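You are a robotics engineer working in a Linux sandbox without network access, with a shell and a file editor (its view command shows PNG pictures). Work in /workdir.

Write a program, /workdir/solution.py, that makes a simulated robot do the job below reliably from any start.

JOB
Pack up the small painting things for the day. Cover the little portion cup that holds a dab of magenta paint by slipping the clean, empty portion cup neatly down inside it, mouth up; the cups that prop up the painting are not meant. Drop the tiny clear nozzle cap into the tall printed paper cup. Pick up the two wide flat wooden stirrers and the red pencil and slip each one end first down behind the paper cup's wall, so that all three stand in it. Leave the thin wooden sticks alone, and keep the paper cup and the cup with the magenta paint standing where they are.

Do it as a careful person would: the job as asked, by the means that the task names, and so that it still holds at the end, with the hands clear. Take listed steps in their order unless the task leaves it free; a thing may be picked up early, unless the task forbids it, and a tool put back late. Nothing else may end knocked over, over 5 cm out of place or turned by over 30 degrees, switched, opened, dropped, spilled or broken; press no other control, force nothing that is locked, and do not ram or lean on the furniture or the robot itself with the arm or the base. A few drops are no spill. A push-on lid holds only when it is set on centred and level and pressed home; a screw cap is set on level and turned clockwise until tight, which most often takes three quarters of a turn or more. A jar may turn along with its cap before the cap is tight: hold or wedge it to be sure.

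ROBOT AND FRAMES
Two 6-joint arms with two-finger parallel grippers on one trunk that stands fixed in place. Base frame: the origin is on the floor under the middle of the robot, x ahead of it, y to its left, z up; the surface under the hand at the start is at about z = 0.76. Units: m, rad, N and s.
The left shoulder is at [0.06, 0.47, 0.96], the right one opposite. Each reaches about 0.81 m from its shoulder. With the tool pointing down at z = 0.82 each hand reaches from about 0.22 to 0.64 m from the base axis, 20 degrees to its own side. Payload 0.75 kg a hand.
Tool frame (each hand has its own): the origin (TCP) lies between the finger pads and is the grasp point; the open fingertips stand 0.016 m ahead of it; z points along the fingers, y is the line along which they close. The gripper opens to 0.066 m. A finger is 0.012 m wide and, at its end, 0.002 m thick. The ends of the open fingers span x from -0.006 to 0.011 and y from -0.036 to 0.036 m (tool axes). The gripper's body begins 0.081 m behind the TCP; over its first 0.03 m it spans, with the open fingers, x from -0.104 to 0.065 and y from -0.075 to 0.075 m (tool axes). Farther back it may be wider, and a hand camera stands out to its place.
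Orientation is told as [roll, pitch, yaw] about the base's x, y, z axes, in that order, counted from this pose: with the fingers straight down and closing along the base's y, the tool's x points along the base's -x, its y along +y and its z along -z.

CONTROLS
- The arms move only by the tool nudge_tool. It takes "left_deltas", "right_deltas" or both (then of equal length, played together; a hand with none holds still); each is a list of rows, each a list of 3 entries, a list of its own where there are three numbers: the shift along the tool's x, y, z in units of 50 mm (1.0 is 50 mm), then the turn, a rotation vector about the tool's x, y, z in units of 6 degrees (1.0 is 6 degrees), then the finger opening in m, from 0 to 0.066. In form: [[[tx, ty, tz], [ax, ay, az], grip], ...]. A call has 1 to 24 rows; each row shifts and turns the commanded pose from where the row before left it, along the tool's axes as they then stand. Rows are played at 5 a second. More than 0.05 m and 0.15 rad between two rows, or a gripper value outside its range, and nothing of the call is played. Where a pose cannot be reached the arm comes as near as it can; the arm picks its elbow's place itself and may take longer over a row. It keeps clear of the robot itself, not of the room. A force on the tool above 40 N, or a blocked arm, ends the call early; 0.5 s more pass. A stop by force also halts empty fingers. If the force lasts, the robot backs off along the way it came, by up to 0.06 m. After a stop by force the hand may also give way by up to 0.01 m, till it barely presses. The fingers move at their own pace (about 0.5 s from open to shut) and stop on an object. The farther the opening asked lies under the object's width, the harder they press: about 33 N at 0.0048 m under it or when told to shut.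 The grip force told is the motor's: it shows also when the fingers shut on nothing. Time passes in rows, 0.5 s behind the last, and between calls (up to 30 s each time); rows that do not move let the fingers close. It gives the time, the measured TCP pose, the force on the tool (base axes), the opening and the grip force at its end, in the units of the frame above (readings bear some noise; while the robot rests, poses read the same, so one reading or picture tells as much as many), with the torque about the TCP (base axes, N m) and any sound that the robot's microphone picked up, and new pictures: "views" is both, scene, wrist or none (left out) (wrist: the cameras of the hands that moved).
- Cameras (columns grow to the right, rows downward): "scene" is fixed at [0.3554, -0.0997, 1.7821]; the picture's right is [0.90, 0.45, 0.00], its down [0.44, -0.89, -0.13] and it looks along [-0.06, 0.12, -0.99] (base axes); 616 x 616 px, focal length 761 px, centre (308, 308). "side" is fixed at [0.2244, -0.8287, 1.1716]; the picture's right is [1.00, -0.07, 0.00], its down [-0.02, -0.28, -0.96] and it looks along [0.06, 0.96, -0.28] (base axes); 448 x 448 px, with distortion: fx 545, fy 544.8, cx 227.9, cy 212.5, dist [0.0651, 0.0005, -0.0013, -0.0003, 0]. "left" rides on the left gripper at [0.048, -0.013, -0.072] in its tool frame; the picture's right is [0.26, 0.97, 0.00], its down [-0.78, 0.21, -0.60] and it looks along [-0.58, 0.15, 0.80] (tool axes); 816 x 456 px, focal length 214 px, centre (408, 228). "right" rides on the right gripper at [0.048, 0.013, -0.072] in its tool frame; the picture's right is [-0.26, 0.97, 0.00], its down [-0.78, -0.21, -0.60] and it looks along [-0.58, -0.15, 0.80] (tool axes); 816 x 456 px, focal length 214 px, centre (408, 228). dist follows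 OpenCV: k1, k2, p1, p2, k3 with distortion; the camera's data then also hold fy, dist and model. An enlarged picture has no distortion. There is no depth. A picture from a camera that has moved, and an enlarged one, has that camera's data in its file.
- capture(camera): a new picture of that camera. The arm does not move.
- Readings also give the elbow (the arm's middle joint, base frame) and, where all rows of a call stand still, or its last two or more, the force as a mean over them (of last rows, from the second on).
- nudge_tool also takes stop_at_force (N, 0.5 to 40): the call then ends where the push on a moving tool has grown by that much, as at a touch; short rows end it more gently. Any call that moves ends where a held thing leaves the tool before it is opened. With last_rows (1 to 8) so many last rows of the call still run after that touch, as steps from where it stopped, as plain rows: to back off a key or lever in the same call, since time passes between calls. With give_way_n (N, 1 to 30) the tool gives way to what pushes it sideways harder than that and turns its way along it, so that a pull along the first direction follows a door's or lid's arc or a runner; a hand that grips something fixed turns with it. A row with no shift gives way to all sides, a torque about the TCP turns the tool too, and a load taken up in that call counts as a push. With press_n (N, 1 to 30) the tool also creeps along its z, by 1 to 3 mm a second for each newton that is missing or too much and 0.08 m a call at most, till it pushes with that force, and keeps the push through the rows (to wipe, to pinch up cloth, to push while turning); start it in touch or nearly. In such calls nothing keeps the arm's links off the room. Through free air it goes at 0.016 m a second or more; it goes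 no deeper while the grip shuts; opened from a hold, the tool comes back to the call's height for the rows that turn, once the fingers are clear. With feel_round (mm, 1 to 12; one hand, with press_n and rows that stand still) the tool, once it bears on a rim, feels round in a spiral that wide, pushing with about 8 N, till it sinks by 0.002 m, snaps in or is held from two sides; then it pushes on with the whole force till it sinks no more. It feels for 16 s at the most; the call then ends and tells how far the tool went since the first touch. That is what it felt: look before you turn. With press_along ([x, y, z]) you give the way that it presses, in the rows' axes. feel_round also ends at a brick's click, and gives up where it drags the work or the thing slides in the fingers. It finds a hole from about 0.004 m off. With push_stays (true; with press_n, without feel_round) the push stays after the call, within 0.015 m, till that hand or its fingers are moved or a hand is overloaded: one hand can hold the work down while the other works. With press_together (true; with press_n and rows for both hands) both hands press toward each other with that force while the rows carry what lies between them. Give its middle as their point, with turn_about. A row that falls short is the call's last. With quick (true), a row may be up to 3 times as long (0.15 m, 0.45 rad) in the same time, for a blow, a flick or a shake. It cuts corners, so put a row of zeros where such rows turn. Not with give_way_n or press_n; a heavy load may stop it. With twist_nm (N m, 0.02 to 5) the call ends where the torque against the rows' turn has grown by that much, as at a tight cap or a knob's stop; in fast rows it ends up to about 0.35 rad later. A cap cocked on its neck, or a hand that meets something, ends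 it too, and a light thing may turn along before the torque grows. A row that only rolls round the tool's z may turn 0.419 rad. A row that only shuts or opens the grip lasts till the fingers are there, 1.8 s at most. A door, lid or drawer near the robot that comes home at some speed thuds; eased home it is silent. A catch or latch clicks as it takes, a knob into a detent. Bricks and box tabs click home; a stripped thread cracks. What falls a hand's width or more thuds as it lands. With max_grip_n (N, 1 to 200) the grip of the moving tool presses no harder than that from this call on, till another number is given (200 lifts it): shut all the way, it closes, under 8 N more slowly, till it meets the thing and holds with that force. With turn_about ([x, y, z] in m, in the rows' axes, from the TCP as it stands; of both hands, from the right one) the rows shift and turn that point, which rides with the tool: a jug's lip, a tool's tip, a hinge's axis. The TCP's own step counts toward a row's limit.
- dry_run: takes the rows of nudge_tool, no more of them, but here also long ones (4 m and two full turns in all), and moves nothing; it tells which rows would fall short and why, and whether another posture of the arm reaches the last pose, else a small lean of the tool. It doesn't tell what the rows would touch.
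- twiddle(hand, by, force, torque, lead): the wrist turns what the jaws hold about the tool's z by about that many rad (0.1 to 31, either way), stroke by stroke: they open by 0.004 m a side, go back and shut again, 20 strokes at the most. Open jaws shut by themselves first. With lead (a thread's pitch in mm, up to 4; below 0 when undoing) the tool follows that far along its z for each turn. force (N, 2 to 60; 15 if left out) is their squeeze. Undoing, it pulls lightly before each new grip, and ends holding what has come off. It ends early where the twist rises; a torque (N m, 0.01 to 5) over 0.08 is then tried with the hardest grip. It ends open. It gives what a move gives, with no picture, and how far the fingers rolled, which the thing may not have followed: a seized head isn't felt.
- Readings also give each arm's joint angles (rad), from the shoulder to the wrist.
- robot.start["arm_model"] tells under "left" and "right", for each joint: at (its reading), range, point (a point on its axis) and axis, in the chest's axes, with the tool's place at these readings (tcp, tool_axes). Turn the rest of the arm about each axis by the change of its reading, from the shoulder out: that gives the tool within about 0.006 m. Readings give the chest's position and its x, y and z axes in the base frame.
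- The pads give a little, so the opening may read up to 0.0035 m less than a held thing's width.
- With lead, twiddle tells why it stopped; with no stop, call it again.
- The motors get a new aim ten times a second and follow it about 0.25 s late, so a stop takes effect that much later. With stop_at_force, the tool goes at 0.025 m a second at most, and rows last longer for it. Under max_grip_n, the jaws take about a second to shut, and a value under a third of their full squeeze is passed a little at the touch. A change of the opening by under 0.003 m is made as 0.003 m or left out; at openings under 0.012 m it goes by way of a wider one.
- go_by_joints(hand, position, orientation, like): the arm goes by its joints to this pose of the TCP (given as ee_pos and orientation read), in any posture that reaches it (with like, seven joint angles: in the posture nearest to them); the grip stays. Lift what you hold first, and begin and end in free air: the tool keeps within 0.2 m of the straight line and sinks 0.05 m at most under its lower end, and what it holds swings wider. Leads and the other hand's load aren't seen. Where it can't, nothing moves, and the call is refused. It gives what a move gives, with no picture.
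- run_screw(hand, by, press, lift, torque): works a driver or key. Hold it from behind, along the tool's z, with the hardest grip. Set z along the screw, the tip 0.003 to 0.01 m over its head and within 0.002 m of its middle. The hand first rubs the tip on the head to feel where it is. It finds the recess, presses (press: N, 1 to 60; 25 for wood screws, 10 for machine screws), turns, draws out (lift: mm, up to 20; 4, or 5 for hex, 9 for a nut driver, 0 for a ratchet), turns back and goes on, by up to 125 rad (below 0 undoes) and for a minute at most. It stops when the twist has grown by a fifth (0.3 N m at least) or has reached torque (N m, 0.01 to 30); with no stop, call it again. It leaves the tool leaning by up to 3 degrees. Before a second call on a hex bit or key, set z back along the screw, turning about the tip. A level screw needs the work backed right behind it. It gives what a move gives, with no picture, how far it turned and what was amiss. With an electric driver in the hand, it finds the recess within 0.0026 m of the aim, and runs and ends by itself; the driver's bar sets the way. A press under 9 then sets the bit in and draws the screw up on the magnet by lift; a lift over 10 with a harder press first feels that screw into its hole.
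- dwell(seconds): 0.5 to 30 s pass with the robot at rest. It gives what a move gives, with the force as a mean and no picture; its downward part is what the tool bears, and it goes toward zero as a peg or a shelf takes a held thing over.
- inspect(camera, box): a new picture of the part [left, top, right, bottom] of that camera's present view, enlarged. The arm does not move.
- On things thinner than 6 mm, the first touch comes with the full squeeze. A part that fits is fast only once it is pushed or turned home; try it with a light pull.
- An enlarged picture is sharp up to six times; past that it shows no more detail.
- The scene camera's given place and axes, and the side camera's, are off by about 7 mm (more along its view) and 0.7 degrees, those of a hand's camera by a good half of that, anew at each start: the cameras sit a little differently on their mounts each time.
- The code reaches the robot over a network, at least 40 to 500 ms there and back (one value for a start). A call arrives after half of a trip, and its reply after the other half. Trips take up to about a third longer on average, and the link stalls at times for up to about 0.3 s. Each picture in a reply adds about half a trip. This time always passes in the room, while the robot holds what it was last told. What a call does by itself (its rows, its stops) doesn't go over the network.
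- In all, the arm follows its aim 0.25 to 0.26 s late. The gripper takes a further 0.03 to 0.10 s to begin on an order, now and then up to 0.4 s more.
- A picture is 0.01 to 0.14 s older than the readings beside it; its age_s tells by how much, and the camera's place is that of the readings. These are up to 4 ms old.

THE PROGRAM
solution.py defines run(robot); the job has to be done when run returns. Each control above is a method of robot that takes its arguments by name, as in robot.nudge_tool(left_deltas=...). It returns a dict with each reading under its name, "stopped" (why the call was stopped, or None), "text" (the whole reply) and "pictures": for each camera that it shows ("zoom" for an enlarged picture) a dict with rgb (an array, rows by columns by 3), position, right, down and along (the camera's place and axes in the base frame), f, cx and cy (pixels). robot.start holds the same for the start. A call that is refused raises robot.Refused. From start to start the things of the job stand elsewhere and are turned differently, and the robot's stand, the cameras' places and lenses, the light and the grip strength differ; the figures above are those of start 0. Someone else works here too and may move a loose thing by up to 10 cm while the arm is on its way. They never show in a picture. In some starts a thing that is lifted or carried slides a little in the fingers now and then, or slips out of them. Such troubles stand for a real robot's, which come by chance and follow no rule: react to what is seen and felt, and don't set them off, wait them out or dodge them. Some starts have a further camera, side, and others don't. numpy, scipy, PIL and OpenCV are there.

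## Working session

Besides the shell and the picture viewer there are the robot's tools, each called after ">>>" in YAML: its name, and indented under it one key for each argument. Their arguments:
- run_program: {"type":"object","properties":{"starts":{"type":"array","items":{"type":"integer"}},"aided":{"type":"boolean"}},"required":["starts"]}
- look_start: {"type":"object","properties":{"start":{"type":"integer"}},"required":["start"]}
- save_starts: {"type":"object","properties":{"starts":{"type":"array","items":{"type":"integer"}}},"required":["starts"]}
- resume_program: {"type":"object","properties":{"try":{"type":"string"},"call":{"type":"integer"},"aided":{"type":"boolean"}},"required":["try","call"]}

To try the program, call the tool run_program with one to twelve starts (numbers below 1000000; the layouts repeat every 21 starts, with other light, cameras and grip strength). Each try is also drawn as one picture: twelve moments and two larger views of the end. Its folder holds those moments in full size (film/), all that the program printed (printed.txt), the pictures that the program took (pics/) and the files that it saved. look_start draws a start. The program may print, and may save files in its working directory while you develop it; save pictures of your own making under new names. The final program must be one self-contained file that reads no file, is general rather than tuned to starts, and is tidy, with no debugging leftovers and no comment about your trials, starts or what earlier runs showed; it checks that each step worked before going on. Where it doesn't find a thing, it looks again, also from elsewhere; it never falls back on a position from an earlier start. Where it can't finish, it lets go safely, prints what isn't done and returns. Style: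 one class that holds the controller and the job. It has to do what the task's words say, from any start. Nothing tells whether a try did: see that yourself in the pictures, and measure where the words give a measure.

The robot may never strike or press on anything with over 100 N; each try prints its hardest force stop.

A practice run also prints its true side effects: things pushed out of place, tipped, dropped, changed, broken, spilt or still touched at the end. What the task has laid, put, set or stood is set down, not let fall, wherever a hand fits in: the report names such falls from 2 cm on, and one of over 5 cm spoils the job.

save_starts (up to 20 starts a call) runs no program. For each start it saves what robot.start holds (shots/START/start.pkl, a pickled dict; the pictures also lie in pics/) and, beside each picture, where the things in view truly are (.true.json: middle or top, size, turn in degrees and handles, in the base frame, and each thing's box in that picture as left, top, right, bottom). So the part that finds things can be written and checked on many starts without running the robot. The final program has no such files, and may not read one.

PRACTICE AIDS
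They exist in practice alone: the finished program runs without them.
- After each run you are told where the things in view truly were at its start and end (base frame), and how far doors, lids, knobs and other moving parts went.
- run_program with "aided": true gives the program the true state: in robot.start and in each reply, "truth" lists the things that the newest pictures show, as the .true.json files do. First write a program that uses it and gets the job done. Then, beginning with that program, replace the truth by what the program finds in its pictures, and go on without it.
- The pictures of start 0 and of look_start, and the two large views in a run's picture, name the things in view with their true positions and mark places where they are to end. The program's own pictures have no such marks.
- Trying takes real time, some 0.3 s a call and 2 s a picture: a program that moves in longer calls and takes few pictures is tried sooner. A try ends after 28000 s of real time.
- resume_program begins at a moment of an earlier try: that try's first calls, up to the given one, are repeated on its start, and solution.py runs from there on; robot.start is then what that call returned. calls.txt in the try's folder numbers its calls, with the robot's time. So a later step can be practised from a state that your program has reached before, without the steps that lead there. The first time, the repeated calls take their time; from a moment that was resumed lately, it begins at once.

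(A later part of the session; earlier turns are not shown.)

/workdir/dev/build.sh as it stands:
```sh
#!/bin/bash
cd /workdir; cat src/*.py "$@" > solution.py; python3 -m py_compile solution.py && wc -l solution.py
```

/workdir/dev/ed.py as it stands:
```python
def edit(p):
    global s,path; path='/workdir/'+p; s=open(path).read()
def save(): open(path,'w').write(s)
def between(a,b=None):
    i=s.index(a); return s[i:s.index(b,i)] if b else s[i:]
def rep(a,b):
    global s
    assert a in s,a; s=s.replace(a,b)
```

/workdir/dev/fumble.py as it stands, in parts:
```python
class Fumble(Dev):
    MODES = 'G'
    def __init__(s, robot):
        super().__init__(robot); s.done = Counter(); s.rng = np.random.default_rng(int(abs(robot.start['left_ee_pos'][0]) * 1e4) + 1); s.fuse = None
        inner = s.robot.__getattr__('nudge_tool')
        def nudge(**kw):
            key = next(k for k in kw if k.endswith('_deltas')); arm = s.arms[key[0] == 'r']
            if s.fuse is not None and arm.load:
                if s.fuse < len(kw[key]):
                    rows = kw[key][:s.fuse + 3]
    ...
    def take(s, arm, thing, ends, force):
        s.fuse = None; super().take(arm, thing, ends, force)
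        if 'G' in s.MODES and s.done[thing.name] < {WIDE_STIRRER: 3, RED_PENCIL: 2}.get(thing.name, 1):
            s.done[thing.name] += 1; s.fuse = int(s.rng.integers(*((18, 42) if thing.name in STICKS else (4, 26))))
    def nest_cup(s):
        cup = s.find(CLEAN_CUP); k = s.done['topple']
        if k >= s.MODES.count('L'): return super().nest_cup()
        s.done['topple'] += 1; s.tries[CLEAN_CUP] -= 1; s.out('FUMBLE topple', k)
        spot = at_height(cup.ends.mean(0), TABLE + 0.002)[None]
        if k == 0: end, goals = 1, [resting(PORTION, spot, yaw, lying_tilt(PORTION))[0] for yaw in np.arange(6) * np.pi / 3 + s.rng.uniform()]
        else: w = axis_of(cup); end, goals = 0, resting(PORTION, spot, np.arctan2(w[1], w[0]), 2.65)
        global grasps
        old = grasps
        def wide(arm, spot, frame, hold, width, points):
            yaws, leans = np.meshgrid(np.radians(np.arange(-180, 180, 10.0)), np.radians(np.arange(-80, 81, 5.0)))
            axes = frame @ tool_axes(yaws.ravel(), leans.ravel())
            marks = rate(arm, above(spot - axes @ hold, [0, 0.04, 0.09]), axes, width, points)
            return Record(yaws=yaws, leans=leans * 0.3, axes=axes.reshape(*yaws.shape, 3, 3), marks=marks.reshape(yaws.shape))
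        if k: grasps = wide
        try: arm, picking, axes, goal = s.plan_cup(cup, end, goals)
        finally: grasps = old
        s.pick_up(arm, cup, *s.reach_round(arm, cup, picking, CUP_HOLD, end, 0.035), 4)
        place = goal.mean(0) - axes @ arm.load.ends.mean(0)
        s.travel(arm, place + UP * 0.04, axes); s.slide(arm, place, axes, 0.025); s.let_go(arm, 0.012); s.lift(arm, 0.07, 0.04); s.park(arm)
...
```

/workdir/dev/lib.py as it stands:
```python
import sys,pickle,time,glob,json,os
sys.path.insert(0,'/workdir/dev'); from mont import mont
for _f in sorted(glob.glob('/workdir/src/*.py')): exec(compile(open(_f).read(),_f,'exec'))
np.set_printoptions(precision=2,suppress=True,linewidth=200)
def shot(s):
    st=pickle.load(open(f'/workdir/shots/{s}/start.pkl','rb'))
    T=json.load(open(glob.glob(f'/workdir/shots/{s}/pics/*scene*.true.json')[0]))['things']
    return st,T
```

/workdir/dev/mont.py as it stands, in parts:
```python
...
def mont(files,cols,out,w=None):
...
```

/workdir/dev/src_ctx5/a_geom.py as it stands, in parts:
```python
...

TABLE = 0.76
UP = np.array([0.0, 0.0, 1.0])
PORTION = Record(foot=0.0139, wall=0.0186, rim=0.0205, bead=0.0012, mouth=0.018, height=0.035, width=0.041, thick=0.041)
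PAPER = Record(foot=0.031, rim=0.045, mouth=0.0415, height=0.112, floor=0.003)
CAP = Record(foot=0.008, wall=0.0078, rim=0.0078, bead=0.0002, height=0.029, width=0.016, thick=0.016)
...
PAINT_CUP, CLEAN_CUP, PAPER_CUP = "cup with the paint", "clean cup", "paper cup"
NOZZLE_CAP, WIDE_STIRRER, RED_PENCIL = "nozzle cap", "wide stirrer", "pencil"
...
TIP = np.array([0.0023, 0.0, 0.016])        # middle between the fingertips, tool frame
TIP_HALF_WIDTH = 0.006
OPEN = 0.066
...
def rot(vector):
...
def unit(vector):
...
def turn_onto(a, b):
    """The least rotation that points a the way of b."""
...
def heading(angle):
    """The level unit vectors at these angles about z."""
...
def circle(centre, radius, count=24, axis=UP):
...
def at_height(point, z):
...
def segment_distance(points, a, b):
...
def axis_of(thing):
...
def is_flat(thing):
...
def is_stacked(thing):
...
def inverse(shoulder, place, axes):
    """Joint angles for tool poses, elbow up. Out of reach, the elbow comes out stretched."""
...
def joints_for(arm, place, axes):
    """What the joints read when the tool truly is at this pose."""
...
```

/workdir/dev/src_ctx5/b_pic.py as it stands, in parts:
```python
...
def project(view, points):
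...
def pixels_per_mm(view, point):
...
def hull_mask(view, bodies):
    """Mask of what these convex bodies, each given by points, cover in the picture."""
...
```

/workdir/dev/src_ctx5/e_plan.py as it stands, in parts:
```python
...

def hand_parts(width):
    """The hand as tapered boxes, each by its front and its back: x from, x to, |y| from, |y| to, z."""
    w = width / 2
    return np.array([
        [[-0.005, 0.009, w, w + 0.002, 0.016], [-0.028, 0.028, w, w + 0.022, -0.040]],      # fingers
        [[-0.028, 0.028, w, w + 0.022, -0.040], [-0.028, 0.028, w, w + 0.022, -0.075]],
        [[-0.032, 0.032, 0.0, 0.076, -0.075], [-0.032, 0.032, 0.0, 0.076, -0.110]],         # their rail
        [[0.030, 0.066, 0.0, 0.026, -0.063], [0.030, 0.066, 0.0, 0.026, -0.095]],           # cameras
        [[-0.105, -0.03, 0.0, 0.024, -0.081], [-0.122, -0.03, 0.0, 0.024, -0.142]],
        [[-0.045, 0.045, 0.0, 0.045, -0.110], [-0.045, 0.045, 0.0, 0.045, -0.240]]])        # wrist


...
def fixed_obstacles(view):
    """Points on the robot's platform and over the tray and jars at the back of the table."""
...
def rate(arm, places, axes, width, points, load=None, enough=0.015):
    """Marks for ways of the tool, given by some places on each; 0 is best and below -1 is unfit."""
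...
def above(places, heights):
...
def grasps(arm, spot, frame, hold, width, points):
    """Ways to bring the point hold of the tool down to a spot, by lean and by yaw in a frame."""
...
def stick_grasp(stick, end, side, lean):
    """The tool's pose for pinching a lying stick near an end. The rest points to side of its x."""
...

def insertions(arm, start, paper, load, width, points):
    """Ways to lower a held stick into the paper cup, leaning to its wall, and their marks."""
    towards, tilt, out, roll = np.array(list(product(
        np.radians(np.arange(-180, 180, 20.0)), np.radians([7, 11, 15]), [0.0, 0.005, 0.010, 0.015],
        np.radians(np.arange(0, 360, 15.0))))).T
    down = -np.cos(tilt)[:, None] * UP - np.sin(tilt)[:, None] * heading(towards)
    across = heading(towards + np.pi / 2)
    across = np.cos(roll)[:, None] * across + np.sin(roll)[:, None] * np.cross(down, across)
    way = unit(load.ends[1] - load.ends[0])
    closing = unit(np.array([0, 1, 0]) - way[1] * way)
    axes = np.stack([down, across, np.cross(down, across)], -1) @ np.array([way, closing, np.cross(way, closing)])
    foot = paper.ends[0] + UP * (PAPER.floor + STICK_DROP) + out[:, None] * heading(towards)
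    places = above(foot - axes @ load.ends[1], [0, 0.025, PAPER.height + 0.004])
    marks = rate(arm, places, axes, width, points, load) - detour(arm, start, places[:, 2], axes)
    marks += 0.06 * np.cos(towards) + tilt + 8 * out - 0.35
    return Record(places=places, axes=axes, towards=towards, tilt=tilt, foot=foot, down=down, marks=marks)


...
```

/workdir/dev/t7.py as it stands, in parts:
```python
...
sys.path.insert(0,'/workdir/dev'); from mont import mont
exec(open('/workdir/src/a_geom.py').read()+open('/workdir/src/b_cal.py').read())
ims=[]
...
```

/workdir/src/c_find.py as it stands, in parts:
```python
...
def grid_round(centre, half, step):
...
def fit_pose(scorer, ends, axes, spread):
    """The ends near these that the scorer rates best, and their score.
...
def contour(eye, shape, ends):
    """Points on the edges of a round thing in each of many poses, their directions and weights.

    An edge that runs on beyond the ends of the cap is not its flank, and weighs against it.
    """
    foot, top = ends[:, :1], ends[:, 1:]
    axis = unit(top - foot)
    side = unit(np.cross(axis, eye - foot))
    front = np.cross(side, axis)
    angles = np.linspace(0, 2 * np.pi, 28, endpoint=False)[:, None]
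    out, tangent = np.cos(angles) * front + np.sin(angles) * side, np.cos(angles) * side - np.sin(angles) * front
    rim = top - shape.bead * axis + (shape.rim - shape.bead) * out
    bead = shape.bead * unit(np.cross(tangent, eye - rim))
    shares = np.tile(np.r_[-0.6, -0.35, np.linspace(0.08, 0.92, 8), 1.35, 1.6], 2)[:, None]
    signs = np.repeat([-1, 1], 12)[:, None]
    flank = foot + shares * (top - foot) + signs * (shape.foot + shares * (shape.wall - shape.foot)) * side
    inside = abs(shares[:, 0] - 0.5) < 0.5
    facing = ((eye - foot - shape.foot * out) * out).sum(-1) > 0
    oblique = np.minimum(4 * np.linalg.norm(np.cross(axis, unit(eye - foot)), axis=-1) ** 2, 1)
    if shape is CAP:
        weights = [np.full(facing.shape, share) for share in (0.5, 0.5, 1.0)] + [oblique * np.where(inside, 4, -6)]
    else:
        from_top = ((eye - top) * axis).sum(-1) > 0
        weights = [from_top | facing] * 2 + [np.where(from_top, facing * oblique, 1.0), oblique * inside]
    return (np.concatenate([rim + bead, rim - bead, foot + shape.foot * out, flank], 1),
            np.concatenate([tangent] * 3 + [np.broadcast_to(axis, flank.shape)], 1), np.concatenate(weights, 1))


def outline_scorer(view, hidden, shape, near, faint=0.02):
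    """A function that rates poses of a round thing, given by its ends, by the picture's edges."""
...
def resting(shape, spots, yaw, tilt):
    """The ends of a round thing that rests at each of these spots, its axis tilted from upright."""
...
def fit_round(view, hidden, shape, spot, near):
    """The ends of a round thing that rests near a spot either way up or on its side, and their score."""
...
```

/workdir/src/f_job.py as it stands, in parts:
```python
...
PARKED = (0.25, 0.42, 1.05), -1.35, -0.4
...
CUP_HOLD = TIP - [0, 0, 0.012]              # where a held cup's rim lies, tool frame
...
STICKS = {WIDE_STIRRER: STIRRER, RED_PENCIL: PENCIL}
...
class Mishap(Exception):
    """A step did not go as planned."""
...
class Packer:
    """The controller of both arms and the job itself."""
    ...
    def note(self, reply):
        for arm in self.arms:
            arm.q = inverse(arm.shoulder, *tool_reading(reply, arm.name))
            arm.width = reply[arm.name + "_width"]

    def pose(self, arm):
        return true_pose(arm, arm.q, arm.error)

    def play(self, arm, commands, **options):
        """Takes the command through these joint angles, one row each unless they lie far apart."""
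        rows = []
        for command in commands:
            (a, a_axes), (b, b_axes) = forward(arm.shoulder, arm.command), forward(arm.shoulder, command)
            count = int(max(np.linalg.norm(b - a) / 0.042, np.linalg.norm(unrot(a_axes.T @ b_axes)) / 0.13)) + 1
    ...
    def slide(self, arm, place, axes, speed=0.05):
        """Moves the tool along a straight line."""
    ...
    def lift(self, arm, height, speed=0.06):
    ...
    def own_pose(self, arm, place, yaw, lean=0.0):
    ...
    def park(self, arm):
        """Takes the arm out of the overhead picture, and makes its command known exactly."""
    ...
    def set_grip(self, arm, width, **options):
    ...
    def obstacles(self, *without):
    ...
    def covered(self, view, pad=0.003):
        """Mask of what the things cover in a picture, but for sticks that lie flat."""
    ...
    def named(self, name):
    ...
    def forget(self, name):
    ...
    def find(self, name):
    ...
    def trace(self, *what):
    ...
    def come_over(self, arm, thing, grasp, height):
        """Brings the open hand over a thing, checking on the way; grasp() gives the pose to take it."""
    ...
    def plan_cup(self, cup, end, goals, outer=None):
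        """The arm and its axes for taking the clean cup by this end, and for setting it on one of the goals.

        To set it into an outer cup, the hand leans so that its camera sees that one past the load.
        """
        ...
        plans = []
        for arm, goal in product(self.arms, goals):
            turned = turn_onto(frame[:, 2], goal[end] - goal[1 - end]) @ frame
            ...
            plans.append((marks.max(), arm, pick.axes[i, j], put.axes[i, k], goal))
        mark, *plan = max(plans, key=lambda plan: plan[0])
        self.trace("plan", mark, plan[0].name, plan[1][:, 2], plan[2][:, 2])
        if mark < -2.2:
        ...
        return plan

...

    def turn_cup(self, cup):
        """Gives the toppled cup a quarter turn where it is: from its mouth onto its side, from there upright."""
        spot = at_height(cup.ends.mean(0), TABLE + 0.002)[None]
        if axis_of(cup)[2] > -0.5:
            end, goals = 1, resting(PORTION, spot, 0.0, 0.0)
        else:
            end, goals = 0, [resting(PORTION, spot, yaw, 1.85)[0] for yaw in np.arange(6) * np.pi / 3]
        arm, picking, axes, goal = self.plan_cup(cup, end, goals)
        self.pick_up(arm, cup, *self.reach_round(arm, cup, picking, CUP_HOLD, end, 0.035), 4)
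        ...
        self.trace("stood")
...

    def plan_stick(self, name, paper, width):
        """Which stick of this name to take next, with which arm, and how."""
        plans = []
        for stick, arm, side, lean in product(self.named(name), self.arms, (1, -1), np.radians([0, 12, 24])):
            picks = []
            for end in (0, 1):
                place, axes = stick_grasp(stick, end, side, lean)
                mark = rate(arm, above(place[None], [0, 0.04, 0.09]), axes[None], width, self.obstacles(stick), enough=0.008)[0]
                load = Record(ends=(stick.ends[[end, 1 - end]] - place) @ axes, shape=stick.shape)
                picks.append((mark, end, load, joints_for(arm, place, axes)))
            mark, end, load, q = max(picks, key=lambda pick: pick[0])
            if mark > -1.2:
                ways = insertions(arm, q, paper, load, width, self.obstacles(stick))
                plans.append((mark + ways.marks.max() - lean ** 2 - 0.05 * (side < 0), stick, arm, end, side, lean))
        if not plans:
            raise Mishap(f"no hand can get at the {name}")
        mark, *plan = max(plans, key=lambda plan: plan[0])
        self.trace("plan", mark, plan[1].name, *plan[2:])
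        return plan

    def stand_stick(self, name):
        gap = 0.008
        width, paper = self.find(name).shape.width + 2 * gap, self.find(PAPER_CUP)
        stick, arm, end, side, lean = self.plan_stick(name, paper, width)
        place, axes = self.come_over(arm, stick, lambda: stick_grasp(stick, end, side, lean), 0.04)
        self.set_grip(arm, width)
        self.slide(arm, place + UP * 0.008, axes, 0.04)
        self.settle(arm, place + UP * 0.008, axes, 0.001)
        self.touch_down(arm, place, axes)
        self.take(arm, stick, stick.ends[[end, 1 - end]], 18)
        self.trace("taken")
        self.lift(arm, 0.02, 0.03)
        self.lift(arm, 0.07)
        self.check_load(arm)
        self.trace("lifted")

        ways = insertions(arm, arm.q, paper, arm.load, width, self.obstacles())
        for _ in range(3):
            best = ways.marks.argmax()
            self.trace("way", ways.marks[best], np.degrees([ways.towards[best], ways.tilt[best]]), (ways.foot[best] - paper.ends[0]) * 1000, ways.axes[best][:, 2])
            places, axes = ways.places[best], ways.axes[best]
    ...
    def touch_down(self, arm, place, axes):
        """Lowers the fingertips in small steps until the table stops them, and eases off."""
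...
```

```bash
cd /workdir; cat dev/plans.py | head -40; cat > dev/state.py <<'E'
exec(open('/workdir/dev/lib.py').read())
SH={PAINT_CUP:PORTION,CLEAN_CUP:PORTION,PAPER_CUP:PAPER,NOZZLE_CAP:CAP,**STICKS}
def state(run,n):
    L=pickle.load(open(f'/workdir/runs/{run}/log.pkl','rb'))
    P=Packer(Record(start=L[0][4])); S=[e for e in L if e[0]=='survey']; e=next((e for e in S if e[1]>=n),S[-1])
    P.overhead=Record(**e[3]); P.fixed=fixed_obstacles(P.overhead)
    for name,x in e[4]['things']:
        t=Record(name=name,shape=SH[name],ends=x); (P.packed if name in STICKS and not is_flat(t) else P.loose).append(t)
    for a in P.arms: a.q=inverse(a.shoulder,*P.own_pose(a,*PARKED))
    P.trace=lambda *a: print('  ',*a)
    return P
E
cat > dev/t33.py <<'E'
exec(open('/workdir/dev/state.py').read())
for run,n in (('023_start4',240),('023_start7',345),('023_start11',388),('023_start16',436)):
    P=state(run,n); print(run,[(t.name,np.round(t.ends[:,:2]*1000).tolist()) for t in P.loose if t.name in (WIDE_STIRRER,PAPER_CUP)])
    for stick,arm,side in product(P.named(WIDE_STIRRER),P.arms,(1,-1)):
      for end in (0,1):
        out=[]
        for lean in np.radians([-36,-24,-12,0,12,24,36]):
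            place,axes=stick_grasp(stick,end,side,lean)
            out.append(rate(arm,above(place[None],[0,0.04,0.09]),axes[None],0.034,P.obstacles(stick),enough=0.008)[0])
        print(arm.name,side,end,np.array(out))
E
python3 dev/t33.py
```

```text
exec(open('/workdir/dev/lib.py').read())
class R0:
    def __init__(s,start): s.start=start
class Off(Packer):
    def trace(s,tag,*a): s.o+=f' {a[0]:5.2f}{a[1][0]}'
def world(k,rng=None,move=0):
    st,T=shot(k); P=Off(R0(st)); P.o=''; P.fixed=fixed_obstacles(P.overhead)
    P.fixed=P.fixed[(P.fixed[:,2]==STAND_TOP)]
    cups=[t for t in T if t['name']=='clean portion cup']
    for t,nm in zip(cups,(CLEAN_CUP,PAINT_CUP)): P.loose.append(standing(nm,PORTION,at_height(t['centre'],TABLE)))
    for t in T:
        c=np.array(t['centre'])
        if t['name']==NOZZLE_CAP: P.loose.append(standing(NOZZLE_CAP,CAP,at_height(c,TABLE)))
        if t['name']==PAPER_CUP: P.loose.append(standing(PAPER_CUP,PAPER,at_height(c,TABLE)))
        if t['name'] in STICKS: sh=STICKS[t['name']]; P.loose.append(Record(name=t['name'],shape=sh,ends=c+np.outer([-.5,.5],heading(np.radians(t['yaw'])))*sh.length))
    if rng:
        for arm in P.arms: arm.error=rng.normal(size=18)*ARM_DOUBT*0.8
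    return P
def job(P):
    paper=P.named(PAPER_CUP)[0]
    def guard(f):
        try: return f()
        except Mishap as m: P.o+=' FAIL'
        except IndexError: P.o+=' ?'
    def cup():
        c,p=P.named(CLEAN_CUP)[0],P.named(PAINT_CUP)[0]; P.plan_cup(c,1,[p.ends+UP*NESTED],p); c.ends=p.ends+UP*NESTED
    def cap():
        P.plan_cap(P.named(NOZZLE_CAP)[0],paper); P.forget(NOZZLE_CAP)
    def stick(name):
        w=STICKS[name].width+0.016; s,arm,end,side,lean=P.plan_stick(name,paper,w)
        place,axes=stick_grasp(s,end,side,lean); load=Record(ends=(s.ends[[end,1-end]]-place)@axes,shape=s.shape)
        ways=insertions(arm,joints_for(arm,place,axes),paper,load,w,P.obstacles(s)); b=ways.marks.argmax()
        P.o+=f"(e{joints_for(arm,ways.places[b],ways.axes[b])[:,2].min():.2f} g{clearance(ways.places[b],np.array([ways.axes[b]]*3),w,P.obstacles(s),load).min()*1e3:2.0f})"
        foot=paper.ends[0]+UP*0.003-heading(ways.towards[b])*0.025; rest=paper.ends[1]+heading(ways.towards[b])*0.04
        s.ends=np.array([foot,foot+unit(rest-foot)*s.shape.length]); P.pack(s)
    guard(cup); guard(cap)
    for nm in (WIDE_STIRRER,WIDE_STIRRER,RED_PENCIL): guard(lambda:stick(nm))
if __name__=='__main__':
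    JOINTS_LOW[2]=float(sys.argv[1])
    for k in range(21):
023_start4 [('paper cup', [[451.0, -79.0], [451.0, -79.0]]), ('wide stirrer', [[575.0, -25.0], [431.0, 17.0]])]
left 1 0 [-9. -9. -9. -9. -9. -9. -9.]
left 1 1 [-9.   -9.   -9.   -9.   -1.81 -1.5  -1.97]
left -1 0 [-9. -9. -9. -9. -9. -9. -9.]
left -1 1 [-9.   -9.   -9.   -9.   -9.   -1.5  -1.53]
right 1 0 [-9. -9. -9. -9. -9. -9. -9.]
right 1 1 [-9. -9. -9. -9. -9. -9. -9.]
right -1 0 [-9. -9. -9. -9. -9. -9. -9.]
right -1 1 [-9. -9. -9. -9. -9. -9. -9.]
023_start7 [('paper cup', [[475.0, 3.0], [475.0, 3.0]]), ('wide stirrer', [[640.0, 23.0], [494.0, 58.0]])]
left 1 0 [-9. -9. -9. -9. -9. -9. -9.]
left 1 1 [-9.   -9.   -9.   -9.   -9.   -1.5  -2.02]
left -1 0 [-9. -9. -9. -9. -9. -9. -9.]
left -1 1 [-9.   -9.   -9.   -9.   -9.   -1.5  -1.58]
right 1 0 [-9. -9. -9. -9. -9. -9. -9.]
right 1 1 [-9. -9. -9. -9. -9. -9. -9.]
right -1 0 [-9. -9. -9. -9. -9. -9. -9.]
right -1 1 [-9. -9. -9. -9. -9. -9. -9.]
023_start11 [('paper cup', [[457.0, -50.0], [457.0, -50.0]]), ('wide stirrer', [[382.0, -19.0], [512.0, 57.0]])]
left 1 0 [-9. -9. -9. -9. -9. -9. -9.]
left 1 1 [-9. -9. -9. -9. -9. -9. -9.]
left -1 0 [-9. -9. -9. -9. -9. -9. -9.]
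left -1 1 [-9. -9. -9. -9. -9. -9. -9.]
right 1 0 [-9.   -9.   -9.   -9.   -1.5  -1.53 -9.  ]
right 1 1 [-1.67 -9.   -9.   -9.   -9.   -9.   -9.  ]
right -1 0 [-9.   -9.   -9.   -9.   -1.5  -1.52 -9.  ]
right -1 1 [-2.04 -9.   -9.   -9.   -9.   -9.   -9.  ]
023_start16 [('paper cup', [[387.0, -54.0], [387.0, -54.0]]), ('wide stirrer', [[360.0, 64.0], [503.0, 107.0]])]
left 1 0 [-0.38 -0.05 -0.79 -1.5  -1.5  -1.5  -1.93]
left 1 1 [-0.   -0.   -0.87 -9.   -9.   -9.   -9.  ]
left -1 0 [-9.   -0.06 -0.35 -1.5  -1.5  -1.5  -1.5 ]
left -1 1 [-1.93 -0.   -0.27 -1.83 -9.   -9.   -9.  ]
right 1 0 [-9.   -9.   -9.   -9.   -9.   -1.79 -1.94]
right 1 1 [-9. -9. -9. -9. -9. -9. -9.]
right -1 0 [-9.   -9.   -9.   -9.   -9.   -1.88 -1.52]
right -1 1 [-9. -9. -9. -9. -9. -9. -9.]
```

```bash
cd /workdir; cat > dev/e1.py <<'E'
exec(open('/workdir/dev/ed.py').read())
edit('src/c_find.py')
rep('''        weights = [from_top | facing] * 2 + [np.where(from_top, facing * oblique, 1.0), oblique * inside]
''','''        weights = [np.where(from_top, 1.0, facing * (0.2 + 0.8 * oblique))] * 2
        weights += [np.where(from_top, facing * oblique, 1.0), oblique * inside]
''')
save()
edit('src/e_plan.py')
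rep('''def insertions(''','''def pinches(arm, stick, width, points):
    """Marks for pinching a lying stick, by side and lean, and by the end."""
    places, axes = map(np.array, zip(*(stick_grasp(stick, end, *pinch) for pinch in PINCHES for end in (0, 1))))
    return rate(arm, above(places, [0, 0.04, 0.09]), axes, width, points, enough=0.008).reshape(-1, 2)


def drags(stick, points):
    """Ways to drag a lying stick by one spot, where it ends up, and how much it scrapes on the way."""
    low = np.array([at_height(point, stick.ends[0, 2]) for point in points if point[2] < TABLE + 0.05])
    for share, towards in product((0.07, 0.3, 0.7, 0.93), np.radians(np.arange(0, 360, 30.0))):
        shift, ends, gaps = 0.11 * heading(towards), stick.ends, []
        for _ in range(10):
            gaps.append(segment_distance(low, *ends).min())
            way = ends[1] - ends[0]
            turn = np.cross(way, shift / 10) / (way @ way) * (share - 0.5) / ((share - 0.5) ** 2 + 1 / 16)
            ends = ends[0] + share * way + shift / 10 + np.outer([-share, 1 - share], rot(turn) @ way)
        if ends[:, 0].min() > TABLE_FRONT:
            scrape = np.maximum(stick.shape.width / 2 + 0.004 - np.array(gaps), 0).mean()
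            yield share, shift, Record(shape=stick.shape, ends=ends), scrape


def open_spot(arm, points):
    """The spot in easy reach of the arm that lies farthest from these points, tall ones above all."""
    spots = grid_round(np.array([0.37, 0.17 * arm.side, TABLE]), 0.08, 0.02).reshape(-1, 3)
    gaps = np.linalg.norm((points - spots[:, None])[..., :2], axis=-1) / (points[:, 2] - TABLE + 0.05)
    return spots[gaps.min(1).argmax()]


def insertions(''')
rep('''def hand_parts(''','''PINCHES = list(product((1, -1), np.radians([-12, 0, 12, 24])))      # sides and leans for taking a stick


def hand_parts(''')
save()
edit('src/a_geom.py')
rep('''TABLE = 0.76
''','''TABLE = 0.76
TABLE_FRONT = 0.25                          # nearer to the robot than this, a thing may fall off
''')
save()
edit('src/f_job.py')
rep(between('    def plan_stick(','        place, axes = self.come_over(arm, stick, lambda'),'''    def plan_stick(self, name, paper, width):
        """Which stick of this name to take next, with which arm, and how; None if none can be pinched."""
        plans = []
        for stick, arm in product(self.named(name), self.arms):
            points = self.obstacles(stick)
            for (side, lean), marks in zip(PINCHES, pinches(arm, stick, width, points)):
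                if marks.max() > -1.2:
                    end = marks.argmax()
                    place, axes = stick_grasp(stick, end, side, lean)
                    load = Record(ends=(stick.ends[[end, 1 - end]] - place) @ axes, shape=stick.shape)
                    ways = insertions(arm, joints_for(arm, place, axes), paper, load, width, points)
                    mark = marks.max() + ways.marks.max() - lean ** 2 - 0.05 * (side < 0) - 0.1 * (lean < 0)
                    plans.append((mark, stick, arm, end, side, lean))
        mark, *plan = max(plans, key=lambda plan: plan[0], default=[-np.inf])
        self.trace("plan", mark, *([plan[1].name] + plan[2:] if plan else []))
        return plan if mark > -2.2 else None

    def plan_drag(self, name, width):
        """Which stick of this name to drag, by which share of its length, how far, and with which arm and axes."""
        options, plans = [], []
        for stick in self.named(name):
            points = self.obstacles(stick)
            for share, shift, moved, scrape in drags(stick, points):
                mark = max(pinches(arm, moved, width, points).max() for arm in self.arms) - 200 * scrape
                options.append((mark, stick, share, shift, points))
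        for mark, stick, share, shift, points in sorted(options, key=lambda option: -option[0]):
            for arm in self.arms if mark > max([plan[0] for plan in plans], default=-3) else []:
                spot = stick.ends[0] + share * (stick.ends[1] - stick.ends[0]) + UP * 0.004
                ways = [grasps(arm, spot + k * shift, np.eye(3), TIP, 0.0, points) for k in (0, 0.5, 1)]
                marks = np.min([way.marks for way in ways], 0) - 0.6 * ways[0].leans ** 2
                plans.append((mark + marks.max(), stick, share, shift, arm, ways[0].axes.reshape(-1, 3, 3)[marks.argmax()]))
        mark, *plan = max(plans, key=lambda plan: plan[0], default=[-np.inf])
        self.trace("plan drag", mark, len(plans), *(plan[1:3] + [plan[3].name, plan[4][:, 2]] if plan else []))
        if mark < -2.2:
            raise Mishap(f"no hand can get at the {name}")
        return plan

    def drag_stick(self, name, width):
        """Drags a stick into the open with the tips of the shut fingers."""
        stick, share, shift, arm, axes = self.plan_drag(name, width)

        def touch():
            spot = stick.ends[0] + share * (stick.ends[1] - stick.ends[0])
            corner = TIP + [TIP_HALF_WIDTH * np.clip(-8 * axes[2, 0], -1, 1), 0, 0]
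            return spot + UP * stick.shape.thick / 2 - axes @ corner, axes
        self.set_grip(arm, 0.012)
        place, axes = self.come_over(arm, stick, touch, 0.03)
        self.set_grip(arm, 0)
        self.slide(arm, place + UP * 0.008, axes, 0.04)
        self.touch_down(arm, place, axes)
        self.trace("touched")
        self.play(arm, [arm.command + joints_for(arm, place - UP * 0.005, axes) - joints_for(arm, place, axes)])
        self.slide(arm, self.pose(arm)[0] + shift - UP * 0.004, axes, 0.03)
        self.trace("dragged")
        self.lift(arm, 0.07)
        self.park(arm)

    def stand_stick(self, name):
        gap = 0.008
        width, paper = self.find(name).shape.width + 2 * gap, self.find(PAPER_CUP)
        plan = self.plan_stick(name, paper, width)
        if plan is None:
            return self.drag_stick(name, width)
        stick, arm, end, side, lean = plan
''')
rep(between('    def turn_cup(','        arm, picking, axes, goal = self.plan_cup('),'''    def turn_cup(self, cup):
        """Gives the toppled cup a quarter turn: from its mouth onto its side, from there upright."""
        spots = np.array([open_spot(arm, self.obstacles(cup)) + UP * 0.002 for arm in self.arms])
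        if axis_of(cup)[2] > -0.5:
            end, goals = 1, resting(PORTION, spots, 0.0, 0.0)
        else:
            end, goals = 0, np.vstack([resting(PORTION, spots, yaw, 1.85) for yaw in np.arange(6) * np.pi / 3])
''')
rep(between('''        for arm, goal in product(self.arms, goals):''','''        mark, *plan = max(plans, key=lambda plan: plan[0])
        self.trace("plan", mark, plan[0].name, plan[1][:, 2], plan[2][:, 2])'''),'''        for arm in self.arms:
            pick = grasps(arm, cup.ends[end], frame, CUP_HOLD, OPEN, self.obstacles(cup, outer if is_stacked(cup) else None))
            blind = 4 * np.maximum(pick.leans - 0.05, 0) if outer else 0
            picking = pick.marks - 0.6 * pick.leans ** 2 - blind - 2 * pick.axes[..., 2, 1] ** 2
            for goal in goals:
                turned = turn_onto(frame[:, 2], goal[end] - goal[1 - end]) @ frame
                put = grasps(arm, goal[end], turned, CUP_HOLD, OPEN, self.obstacles(cup, outer))
                marks = picking[:, :, None] + (put.marks - 2 * put.axes[..., 2, 1] ** 2)[:, None]
                marks -= 0.02 * (pick.yaws[0, :, None] - put.yaws[0]) ** 2
                i, j, k = np.unravel_index(marks.argmax(), marks.shape)
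                plans.append((marks.max(), arm, pick.axes[i, j], put.axes[i, k], goal))
''')
save()
E
python3 dev/e1.py; cat > dev/t33.py <<'E'
exec(open('/workdir/dev/state.py').read())
for run,n in (('023_start4',240),('023_start7',345),('023_start11',388),('023_start16',436)):
    P=state(run,n); print(run,[(t.name,np.round(t.ends[:,:2]*1000).tolist()) for t in P.loose if t.name in (WIDE_STIRRER,PAPER_CUP)])
    t=time.time(); P.plan_stick(WIDE_STIRRER,P.named(PAPER_CUP)[0],0.034); t1=time.time()
    try: P.plan_drag(WIDE_STIRRER,0.034)
    except Mishap as m: print(m)
    print(round(t1-t,1),round(time.time()-t1,1))
for run,ns in (('023_start0',[59]),('023_start7',[59]),('023_start19',[59]),('022_start9',[68,98,99,100,101,102]),('023_start11',[62]),('023_start16',[62]),('019_start13',[62])):
    for e in pickle.load(open(f'/workdir/runs/{run}/log.pkl','rb')):
        if e[0]=='zoom' and e[1] in ns:
            v=Record(**e[3]); p=e[4]['points']; spot=at_height(p.mean(0),TABLE); P=state(run,e[1]); P.forget(CLEAN_CUP)
            ends,sc=fit_round(v,P.covered(v),PORTION,spot,0.025)
            print(run,e[1],round(sc,2),np.round(unit(ends[1]-ends[0])[2],2),np.round(ends.mean(0)*1000))
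            if sc>0.3:
                cup=Record(name=CLEAN_CUP,shape=PORTION,ends=ends); P.loose.append(cup); P.reach_round=None; t=time.time()
                try: P.turn_cup(cup)
                except (Mishap,TypeError) as m: print('  ',str(m)[:20],round(time.time()-t))
E
python3 dev/t33.py
```

```text
023_start4 [('paper cup', [[451.0, -79.0], [451.0, -79.0]]), ('wide stirrer', [[575.0, -25.0], [431.0, 17.0]])]
   plan -inf
   plan drag -0.3637263878706497 4 0.93 [-0.05  0.1   0.  ] left [-0.   -0.34 -0.94]
0.0 1.1
023_start7 [('paper cup', [[475.0, 3.0], [475.0, 3.0]]), ('wide stirrer', [[640.0, 23.0], [494.0, 58.0]])]
   plan -inf
   plan drag -1.5239318053027566 2 0.93 [-0.1   0.05  0.  ] left [ 0.   -0.57 -0.82]
0.0 0.6
023_start11 [('paper cup', [[457.0, -50.0], [457.0, -50.0]]), ('wide stirrer', [[382.0, -19.0], [512.0, 57.0]])]
   plan -inf
   plan drag -0.11423153242001571 24 0.7 [0.   0.11 0.  ] left [-0.   -0.42 -0.91]
0.0 4.4
023_start16 [('paper cup', [[387.0, -54.0], [387.0, -54.0]]), ('wide stirrer', [[360.0, 64.0], [503.0, 107.0]])]
   plan -1.9286140732031625 left 1 -1 -0.20943951023931956
   plan drag -0.0 6 0.3 [-0.05  0.1   0.  ] left [ 0.  0. -1.]
0.7 1.8
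023_start0 59 0.26 -1.0 [380. -14. 778.]
023_start7 59 0.21 1.0 [457.  52. 777.]
023_start19 59 0.25 -1.0 [388.  -3. 777.]
022_start9 68 0.34 0.18 [379.  47. 777.]
   plan -0.4028837491284675 left [-0.18 -0.61 -0.77] [ 0.19  0.62 -0.77]
   'NoneType' object is 0
022_start9 98 0.15 0.18 [387.  26. 777.]
022_start9 99 0.12 0.18 [ 430. -110.  777.]
022_start9 100 0.15 0.18 [ 451. -260.  777.]
022_start9 101 0.17 0.19 [506.  69. 777.]
022_start9 102 0.07 1.0 [ 502. -237.  778.]
023_start11 62 0.38 0.18 [316. -70. 777.]
   plan -0.5685972909732653 right [-0.08  0.63 -0.77] [ 0.08 -0.64 -0.77]
   'NoneType' object is 0
023_start16 62 0.57 0.18 [383.  89. 777.]
   plan -1.4924890057904197 left [ 0.18 -0.68 -0.71] [-0.14  0.56 -0.82]
   'NoneType' object is 0
019_start13 62 0.34 0.18 [449. 107. 777.]
   plan -0.4141396890779402 left [-0.33 -0.54 -0.77] [ 0.33  0.55 -0.77]
   'NoneType' object is 0
```

```bash
cd /workdir; sed -i 's/np.radians(\[-12, 0, 12, 24\])/np.radians([0, 12, 24])/' src/e_plan.py; sed -i 's/ - 0.05 \* (side < 0) - 0.1 \* (lean < 0)/ - 0.05 * (side < 0)/; s/        return plan if mark > -2.2 else None/        return plan or None/' src/f_job.py; cat > dev/t34.py <<'E'
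exec(open('/workdir/dev/state.py').read())
ims=[]
for run,n,true in (('023_start0',59,(380,-14)),('023_start7',59,(457,52)),('023_start19',59,(388,-3)),('021_start9',100,(385,58))):
    for e in pickle.load(open(f'/workdir/runs/{run}/log.pkl','rb')):
        if e[0]=='zoom' and e[1]==n:
            v=Record(**e[3]); P=state(run,n); spot=np.array([*true,760])/1000
            sc=outline_scorer(v,P.covered(v),PORTION,spot)
            poses=resting(PORTION,grid_round(spot,0.006,0.0005).reshape(-1,3),0.0,np.pi); b=poses[sc(poses,1).argmax()]
            b,s=fit_pose(sc,b,np.eye(3),[0.0012,0.0012,0.0003,0.01,0.01,0.08])
            out=[]
            for r in (0.0130,0.0135,0.0139,0.0143,0.0147):
                PORTION.foot=r; out.append(fit_pose(sc,b,np.eye(3),[0.0012,0.0012,0.0003,0.01,0.01,0.08])[1])
            PORTION.foot=0.0139
            print(run,s,np.array(out),pixels_per_mm(v,spot))
            im=v.rgb[...,::-1].copy(); pts,_,w=contour(v.place,PORTION,b[None]); c=project(v,spot+UP*0.02).astype(int)
            for p,ww in zip(project(v,pts[0]),w[0]):
                if ww>0.05: cv2.circle(im,tuple(np.round(p).astype(int).tolist()),1,(0,0,255) if ww>0.5 else (255,0,0),-1)
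            im=np.pad(im,((200,200),(200,200),(0,0))); ims.append(cv2.resize(im[c[1]+60:c[1]+340,c[0]+60:c[0]+340],(480,480)))
mont(ims,4,'/workdir/dev/v.png',480)
E
python3 dev/t34.py
```

```text
023_start0 0.255053822754339 [0.22 0.23 0.26 0.31 0.43] 4.508731188936433
023_start7 0.19977111202153092 [0.16 0.18 0.2  0.21 0.32] 4.857204568721654
023_start19 0.24991282492470923 [0.2  0.23 0.25 0.27 0.37] 5.134379873928475
021_start9 0.2767254881052387 [0.2  0.24 0.28 0.33 0.38] 4.834268360878671
```

```bash
cd /workdir; cat > dev/t34.py <<'E'
exec(open('/workdir/dev/state.py').read())
RS=(0.0139,0.0143,0.0147,0.0151,0.0155)
def scan(v,hid,b,spread,axes=np.eye(3)):
    sc=outline_scorer(v,hid,PORTION,b[1]); out=[]
    for r in RS:
        PORTION.foot=r; out.append(fit_pose(sc,b,axes,spread))
    PORTION.foot=0.0139
    return out
for run,n in (('023_start0',59),('023_start19',59),('021_start9',100),('022_start9',68),('022_start9',129),('023_start11',62),('022_start9',111),('022_start9',113)):
    for e in pickle.load(open(f'/workdir/runs/{run}/log.pkl','rb')):
        if e[0]=='zoom' and e[1]==n:
            v=Record(**e[3]); spot=at_height(e[4]['points'].mean(0),TABLE); hid=hull_mask(v,[])
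            PORTION.foot=0.0147; b,_=fit_round(v,hid,PORTION,spot,0.05 if n==129 else 0.036)
            print(run,n,np.round(unit(b[1]-b[0])[2],2),np.array([s for _,s in scan(v,hid,b,[0.0012,0.0012,0.0003,0.01,0.01,0.08])]))
for run in ('018_start29','018_start31','018_start33','018_start36'):
    L=pickle.load(open(f'/workdir/runs/{run}/log.pkl','rb')); n=int([l for l in open(f'/workdir/runs/{run}/out.txt') if ' aim ' in l][-1].split(']')[0][1:])
    e=[e for e in L if e[0]=='zoom' and e[1]==n][0]; v=Record(**e[3]); p=e[4]['points']; b=np.array([p[:24].mean(0),p[24:48].mean(0)])
    o=scan(v,hull_mask(v,[]),b,[0.001,0.001,0.001,0.03,0.03,0])
    print(run,np.array([s for _,s in o]),[np.round((x[0]-b[0])*1000,1).tolist() for x,_ in o[::2]])
E
python3 dev/t34.py
```

```text
023_start0 59 -1.0 [0.28 0.29 0.45 0.51 0.38]
023_start19 59 -1.0 [0.25 0.27 0.37 0.5  0.27]
021_start9 100 -1.0 [0.27 0.29 0.38 0.53 0.32]
022_start9 68 0.15 [0.34 0.33 0.33 0.33 0.32]
022_start9 129 0.16 [0.35 0.35 0.35 0.37 0.38]
023_start11 62 0.16 [0.42 0.42 0.4  0.39 0.39]
022_start9 111 -1.0 [0.22 0.25 0.41 0.58 0.33]
022_start9 113 -1.0 [0.21 0.28 0.48 0.62 0.36]
018_start29 [0.47 0.51 0.53 0.52 0.47] [[-0.0, -0.1, 0.0], [0.8, -0.5, -0.4], [1.3, -1.0, -0.5]]
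018_start31 [0.44 0.45 0.46 0.42 0.38] [[-0.0, 0.0, 0.1], [1.1, -0.2, -0.3], [1.1, -0.1, -0.3]]
018_start33 [0.46 0.49 0.5  0.48 0.43] [[-0.0, -0.1, 0.0], [0.8, -0.5, -0.4], [1.5, -0.6, -0.3]]
018_start36 [0.45 0.48 0.5  0.48 0.41] [[-0.1, -0.2, -0.0], [0.8, -0.7, -0.5], [0.7, -0.9, -0.6]]
```

```bash
cd /workdir; cat > dev/t34.py <<'E'
exec(open('/workdir/dev/state.py').read())
C=[]
PORTION.foot=0.015
for run,n in (('022_start9',68),('022_start9',129),('023_start11',62),('023_start16',62),('022_start9',113)):
    for e in pickle.load(open(f'/workdir/runs/{run}/log.pkl','rb')):
        if e[0]=='zoom' and e[1]==n:
            v=Record(**e[3]); spot=at_height(e[4]['points'].mean(0),TABLE); hid=hull_mask(v,[])
            b,_=fit_round(v,hid,PORTION,spot,0.05 if n==129 else 0.025); C.append((outline_scorer(v,hid,PORTION,b[1]),b,[0.0012,0.0012,0.0003,0.01,0.01,0.08]))
for run in ('018_start29','018_start31','018_start33','018_start36','018_start22'):
    L=pickle.load(open(f'/workdir/runs/{run}/log.pkl','rb')); n=int([l for l in open(f'/workdir/runs/{run}/out.txt') if ' aim ' in l][-1].split(']')[0][1:])
    e=[e for e in L if e[0]=='zoom' and e[1]==n][0]; v=Record(**e[3]); p=e[4]['points']; b=np.array([p[:24].mean(0),p[24:48].mean(0)])
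    C.append((outline_scorer(v,hull_mask(v,[]),PORTION,b[1]),b,[0.001,0.001,0.001,0.03,0.03,0]))
for f,w,h in [(0.0139,0.0186,0.035)]+list(product((0.0147,0.015),(0.0182,0.0186,0.019,0.0194),(0.034,0.035,0.036))):
    PORTION.foot,PORTION.wall=f,w
    s=np.array([fit_pose(sc,np.array([b[1]-unit(b[1]-b[0])*h,b[1]]),np.eye(3),sp)[1] for sc,b,sp in C]); print(f,w,h,s,round(s.mean(),3))
E
python3 dev/t34.py
```

```text
0.0139 0.0186 0.035 [0.35 0.35 0.42 0.56 0.2  0.47 0.44 0.46 0.45 0.48] 0.418
0.0147 0.0182 0.034 [0.37 0.4  0.43 0.44 0.33 0.52 0.48 0.49 0.49 0.52] 0.449
0.0147 0.0182 0.035 [0.33 0.34 0.39 0.53 0.38 0.52 0.47 0.49 0.49 0.5 ] 0.445
0.0147 0.0182 0.036 [0.3  0.35 0.37 0.36 0.64 0.49 0.39 0.47 0.46 0.44] 0.427
0.0147 0.0186 0.034 [0.38 0.41 0.45 0.45 0.33 0.53 0.48 0.5  0.5  0.52] 0.455
0.0147 0.0186 0.035 [0.34 0.35 0.4  0.55 0.39 0.53 0.46 0.5  0.5  0.51] 0.451
0.0147 0.0186 0.036 [0.31 0.36 0.38 0.38 0.64 0.5  0.39 0.47 0.46 0.44] 0.434
0.0147 0.019 0.034 [0.39 0.42 0.46 0.49 0.33 0.52 0.48 0.49 0.5  0.51] 0.46
0.0147 0.019 0.035 [0.34 0.36 0.41 0.56 0.38 0.53 0.46 0.49 0.5  0.5 ] 0.455
0.0147 0.019 0.036 [0.33 0.37 0.4  0.39 0.64 0.5  0.39 0.47 0.46 0.44] 0.438
0.0147 0.0194 0.034 [0.41 0.43 0.49 0.53 0.33 0.51 0.48 0.49 0.49 0.5 ] 0.467
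0.0147 0.0194 0.035 [0.35 0.39 0.43 0.59 0.39 0.52 0.46 0.49 0.48 0.49] 0.459
0.0147 0.0194 0.036 [0.36 0.39 0.43 0.41 0.64 0.49 0.39 0.47 0.46 0.42] 0.446
0.015 0.0182 0.034 [0.39 0.42 0.46 0.46 0.72 0.54 0.49 0.5  0.5  0.53] 0.501
0.015 0.0182 0.035 [0.33 0.35 0.38 0.54 0.75 0.52 0.44 0.47 0.47 0.47] 0.473
0.015 0.0182 0.036 [0.31 0.36 0.37 0.37 0.65 0.48 0.38 0.44 0.41 0.42] 0.42
0.015 0.0186 0.034 [0.4  0.43 0.48 0.48 0.72 0.54 0.49 0.51 0.51 0.53] 0.509
0.015 0.0186 0.035 [0.34 0.37 0.39 0.55 0.75 0.53 0.43 0.47 0.47 0.48] 0.48
0.015 0.0186 0.036 [0.32 0.37 0.39 0.38 0.65 0.49 0.38 0.45 0.43 0.43] 0.428
0.015 0.019 0.034 [0.42 0.43 0.5  0.51 0.72 0.54 0.49 0.5  0.51 0.53] 0.514
0.015 0.019 0.035 [0.34 0.39 0.41 0.59 0.75 0.52 0.44 0.48 0.49 0.49] 0.489
0.015 0.019 0.036 [0.34 0.39 0.41 0.41 0.65 0.48 0.38 0.45 0.43 0.42] 0.437
0.015 0.0194 0.034 [0.45 0.46 0.53 0.54 0.71 0.53 0.49 0.5  0.5  0.52] 0.523
0.015 0.0194 0.035 [0.37 0.41 0.45 0.61 0.75 0.52 0.43 0.48 0.47 0.47] 0.495
0.015 0.0194 0.036 [0.37 0.42 0.45 0.43 0.65 0.49 0.38 0.46 0.42 0.42] 0.448
```

```bash
cd /workdir; python3 - <<'E'
import json,glob
for t in json.load(open(glob.glob('/workdir/shots/0/pics/*scene*.true.json')[0]))['things'][:7]: print({k:v for k,v in t.items() if k!='box'})
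E
sed -i 's/PORTION = Record(foot=0.0139, wall=0.0186, rim=0.0205, bead=0.0012, mouth=0.018, height=0.035,/PORTION = Record(foot=0.015, wall=0.0192, rim=0.0205, bead=0.0012, mouth=0.018, height=0.0343,/' src/a_geom.py; grep -n "^PORTION" src/a_geom.py
cat > dev/t35.py <<'E'
exec(open('/workdir/dev/state.py').read())
for run,ns in (('023_start0',[59]),('023_start7',[59]),('023_start19',[59]),('022_start9',[68,98,99,100,101,102]),('021_start9',[101,102,103,104]),('023_start11',[62]),('023_start16',[62]),('019_start13',[62])):
    for e in pickle.load(open(f'/workdir/runs/{run}/log.pkl','rb')):
        if e[0]=='zoom' and e[1] in ns:
            v=Record(**e[3]); p=e[4]['points']; spot=at_height(p.mean(0),TABLE); P=state(run,e[1]); P.forget(CLEAN_CUP)
            ends,sc=fit_round(v,P.covered(v),PORTION,spot,0.025)
            print(run,e[1],round(sc,2),np.round(unit(ends[1]-ends[0])[2],2),np.round(ends.mean(0)*1000))
            if sc>0.26:
                cup=Record(name=CLEAN_CUP,shape=PORTION,ends=ends); P.loose.append(cup); P.reach_round=None; t=time.time()
                try: P.turn_cup(cup)
                except (Mishap,TypeError) as m: print('  ',str(m)[:20],round(time.time()-t))
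E
python3 dev/t35.py
```

```text
{'name': 'clean portion cup', 'centre': [0.395, 0.032, 0.777], 'size': [0.042, 0.04, 0.035], 'yaw': 85.0, 'tilt': 0, 'foot_top_z': [0.76, 0.795]}
{'name': 'clean portion cup', 'centre': [0.289, 0.059, 0.777], 'size': [0.042, 0.04, 0.035], 'yaw': -141.0, 'tilt': 0, 'foot_top_z': [0.76, 0.795]}
{'name': 'nozzle cap', 'centre': [0.334, -0.04, 0.775], 'size': [0.016, 0.015, 0.029], 'yaw': 0.0, 'tilt': 0, 'foot_top_z': [0.76, 0.789]}
{'name': 'paper cup', 'centre': [0.425, -0.057, 0.816], 'size': [0.09, 0.088, 0.112], 'yaw': 87.0, 'tilt': 0, 'foot_top_z': [0.76, 0.872]}
{'name': 'wide stirrer', 'centre': [0.405, 0.16, 0.761], 'size': [0.15, 0.018, 0.002], 'yaw': -177.0, 'tilt': 0, 'foot_top_z': [0.76, 0.762]}
{'name': 'wide stirrer', 'centre': [0.332, 0.117, 0.761], 'size': [0.15, 0.018, 0.002], 'yaw': -3.0, 'tilt': 0, 'foot_top_z': [0.76, 0.762]}
{'name': 'pencil', 'centre': [0.391, -0.196, 0.764], 'size': [0.172, 0.008, 0.008], 'yaw': -132.0, 'tilt': 0, 'foot_top_z': [0.76, 0.768]}
22:PORTION = Record(foot=0.015, wall=0.0192, rim=0.0205, bead=0.0012, mouth=0.018, height=0.0343, width=0.041, thick=0.041)
023_start0 59 0.58 -1.0 [379. -12. 777.]
   plan -0.6055669072351194 right [ 0.48 -0.16 -0.86] [-0.33  0.61 -0.72]
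   'NoneType' object is 1
023_start7 59 0.29 -1.0 [459.  53. 777.]
   plan -0.6586379254816812 left [ 0.17 -0.62 -0.77] [-0.32  0.46 -0.83]
   'NoneType' object is 1
023_start19 59 0.53 -1.0 [387.  -2. 777.]
   plan -0.42322025182714856 left [ 0.09 -0.49 -0.87] [ 0.35  0.6  -0.72]
   'NoneType' object is 1
022_start9 68 0.44 0.15 [380.  46. 778.]
   plan -0.5877742236970861 left [-0.15 -0.5  -0.85] [ 0.22  0.73 -0.64]
   'NoneType' object is 0
022_start9 98 0.16 0.16 [386.  26. 778.]
022_start9 99 0.14 0.16 [ 431. -110.  778.]
022_start9 100 0.12 0.16 [ 452. -260.  777.]
022_start9 101 0.21 0.15 [507.  68. 778.]
022_start9 102 0.07 1.0 [ 502. -237.  777.]
021_start9 101 0.08 -1.0 [ 480. -110.  777.]
021_start9 102 0.1 0.16 [ 452. -260.  778.]
021_start9 103 0.19 0.15 [507.  68. 778.]
021_start9 104 0.21 0.16 [ 467. -217.  778.]
023_start11 62 0.54 0.15 [318. -69. 778.]
   plan -0.6908113588906677 right [-0.07  0.65 -0.75] [ 0.07 -0.64 -0.77]
   'NoneType' object is 0
023_start16 62 0.59 0.16 [384.  89. 777.]
   plan -1.6998344720191645 left [ 0.03 -0.6  -0.8 ] [-0.06  0.7  -0.71]
   'NoneType' object is 0
019_start13 62 0.53 0.15 [450. 107. 778.]
   plan -0.5877742236972894 left [-0.27 -0.44 -0.85] [ 0.4   0.66 -0.64]
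   'NoneType' object is 0
```

```bash
cd /workdir; cat > dev/e1.py <<'E'
exec(open('/workdir/dev/ed.py').read())
edit('dev/fumble.py')
rep("MODES = 'G'","MODES = 'GD'\n    DROPS = {CLEAN_CUP: 1, WIDE_STIRRER: 3}")
rep("{WIDE_STIRRER: 3, RED_PENCIL: 2}.get(thing.name, 1)","s.DROPS.get(thing.name, 0)")
rep("    def nest_cup(s):","""    def plan_stick(s, name, *a):
        if 'D' in s.MODES and not s.done['drag' + name]: s.done['drag' + name] = 1; s.out('FUMBLE drag'); return None
        return super().plan_stick(name, *a)
    def nest_cup(s):""")
save()
E
python3 dev/e1.py; dev/build.sh dev/hooks.py dev/fumble.py
```

```text
1937 solution.py
```

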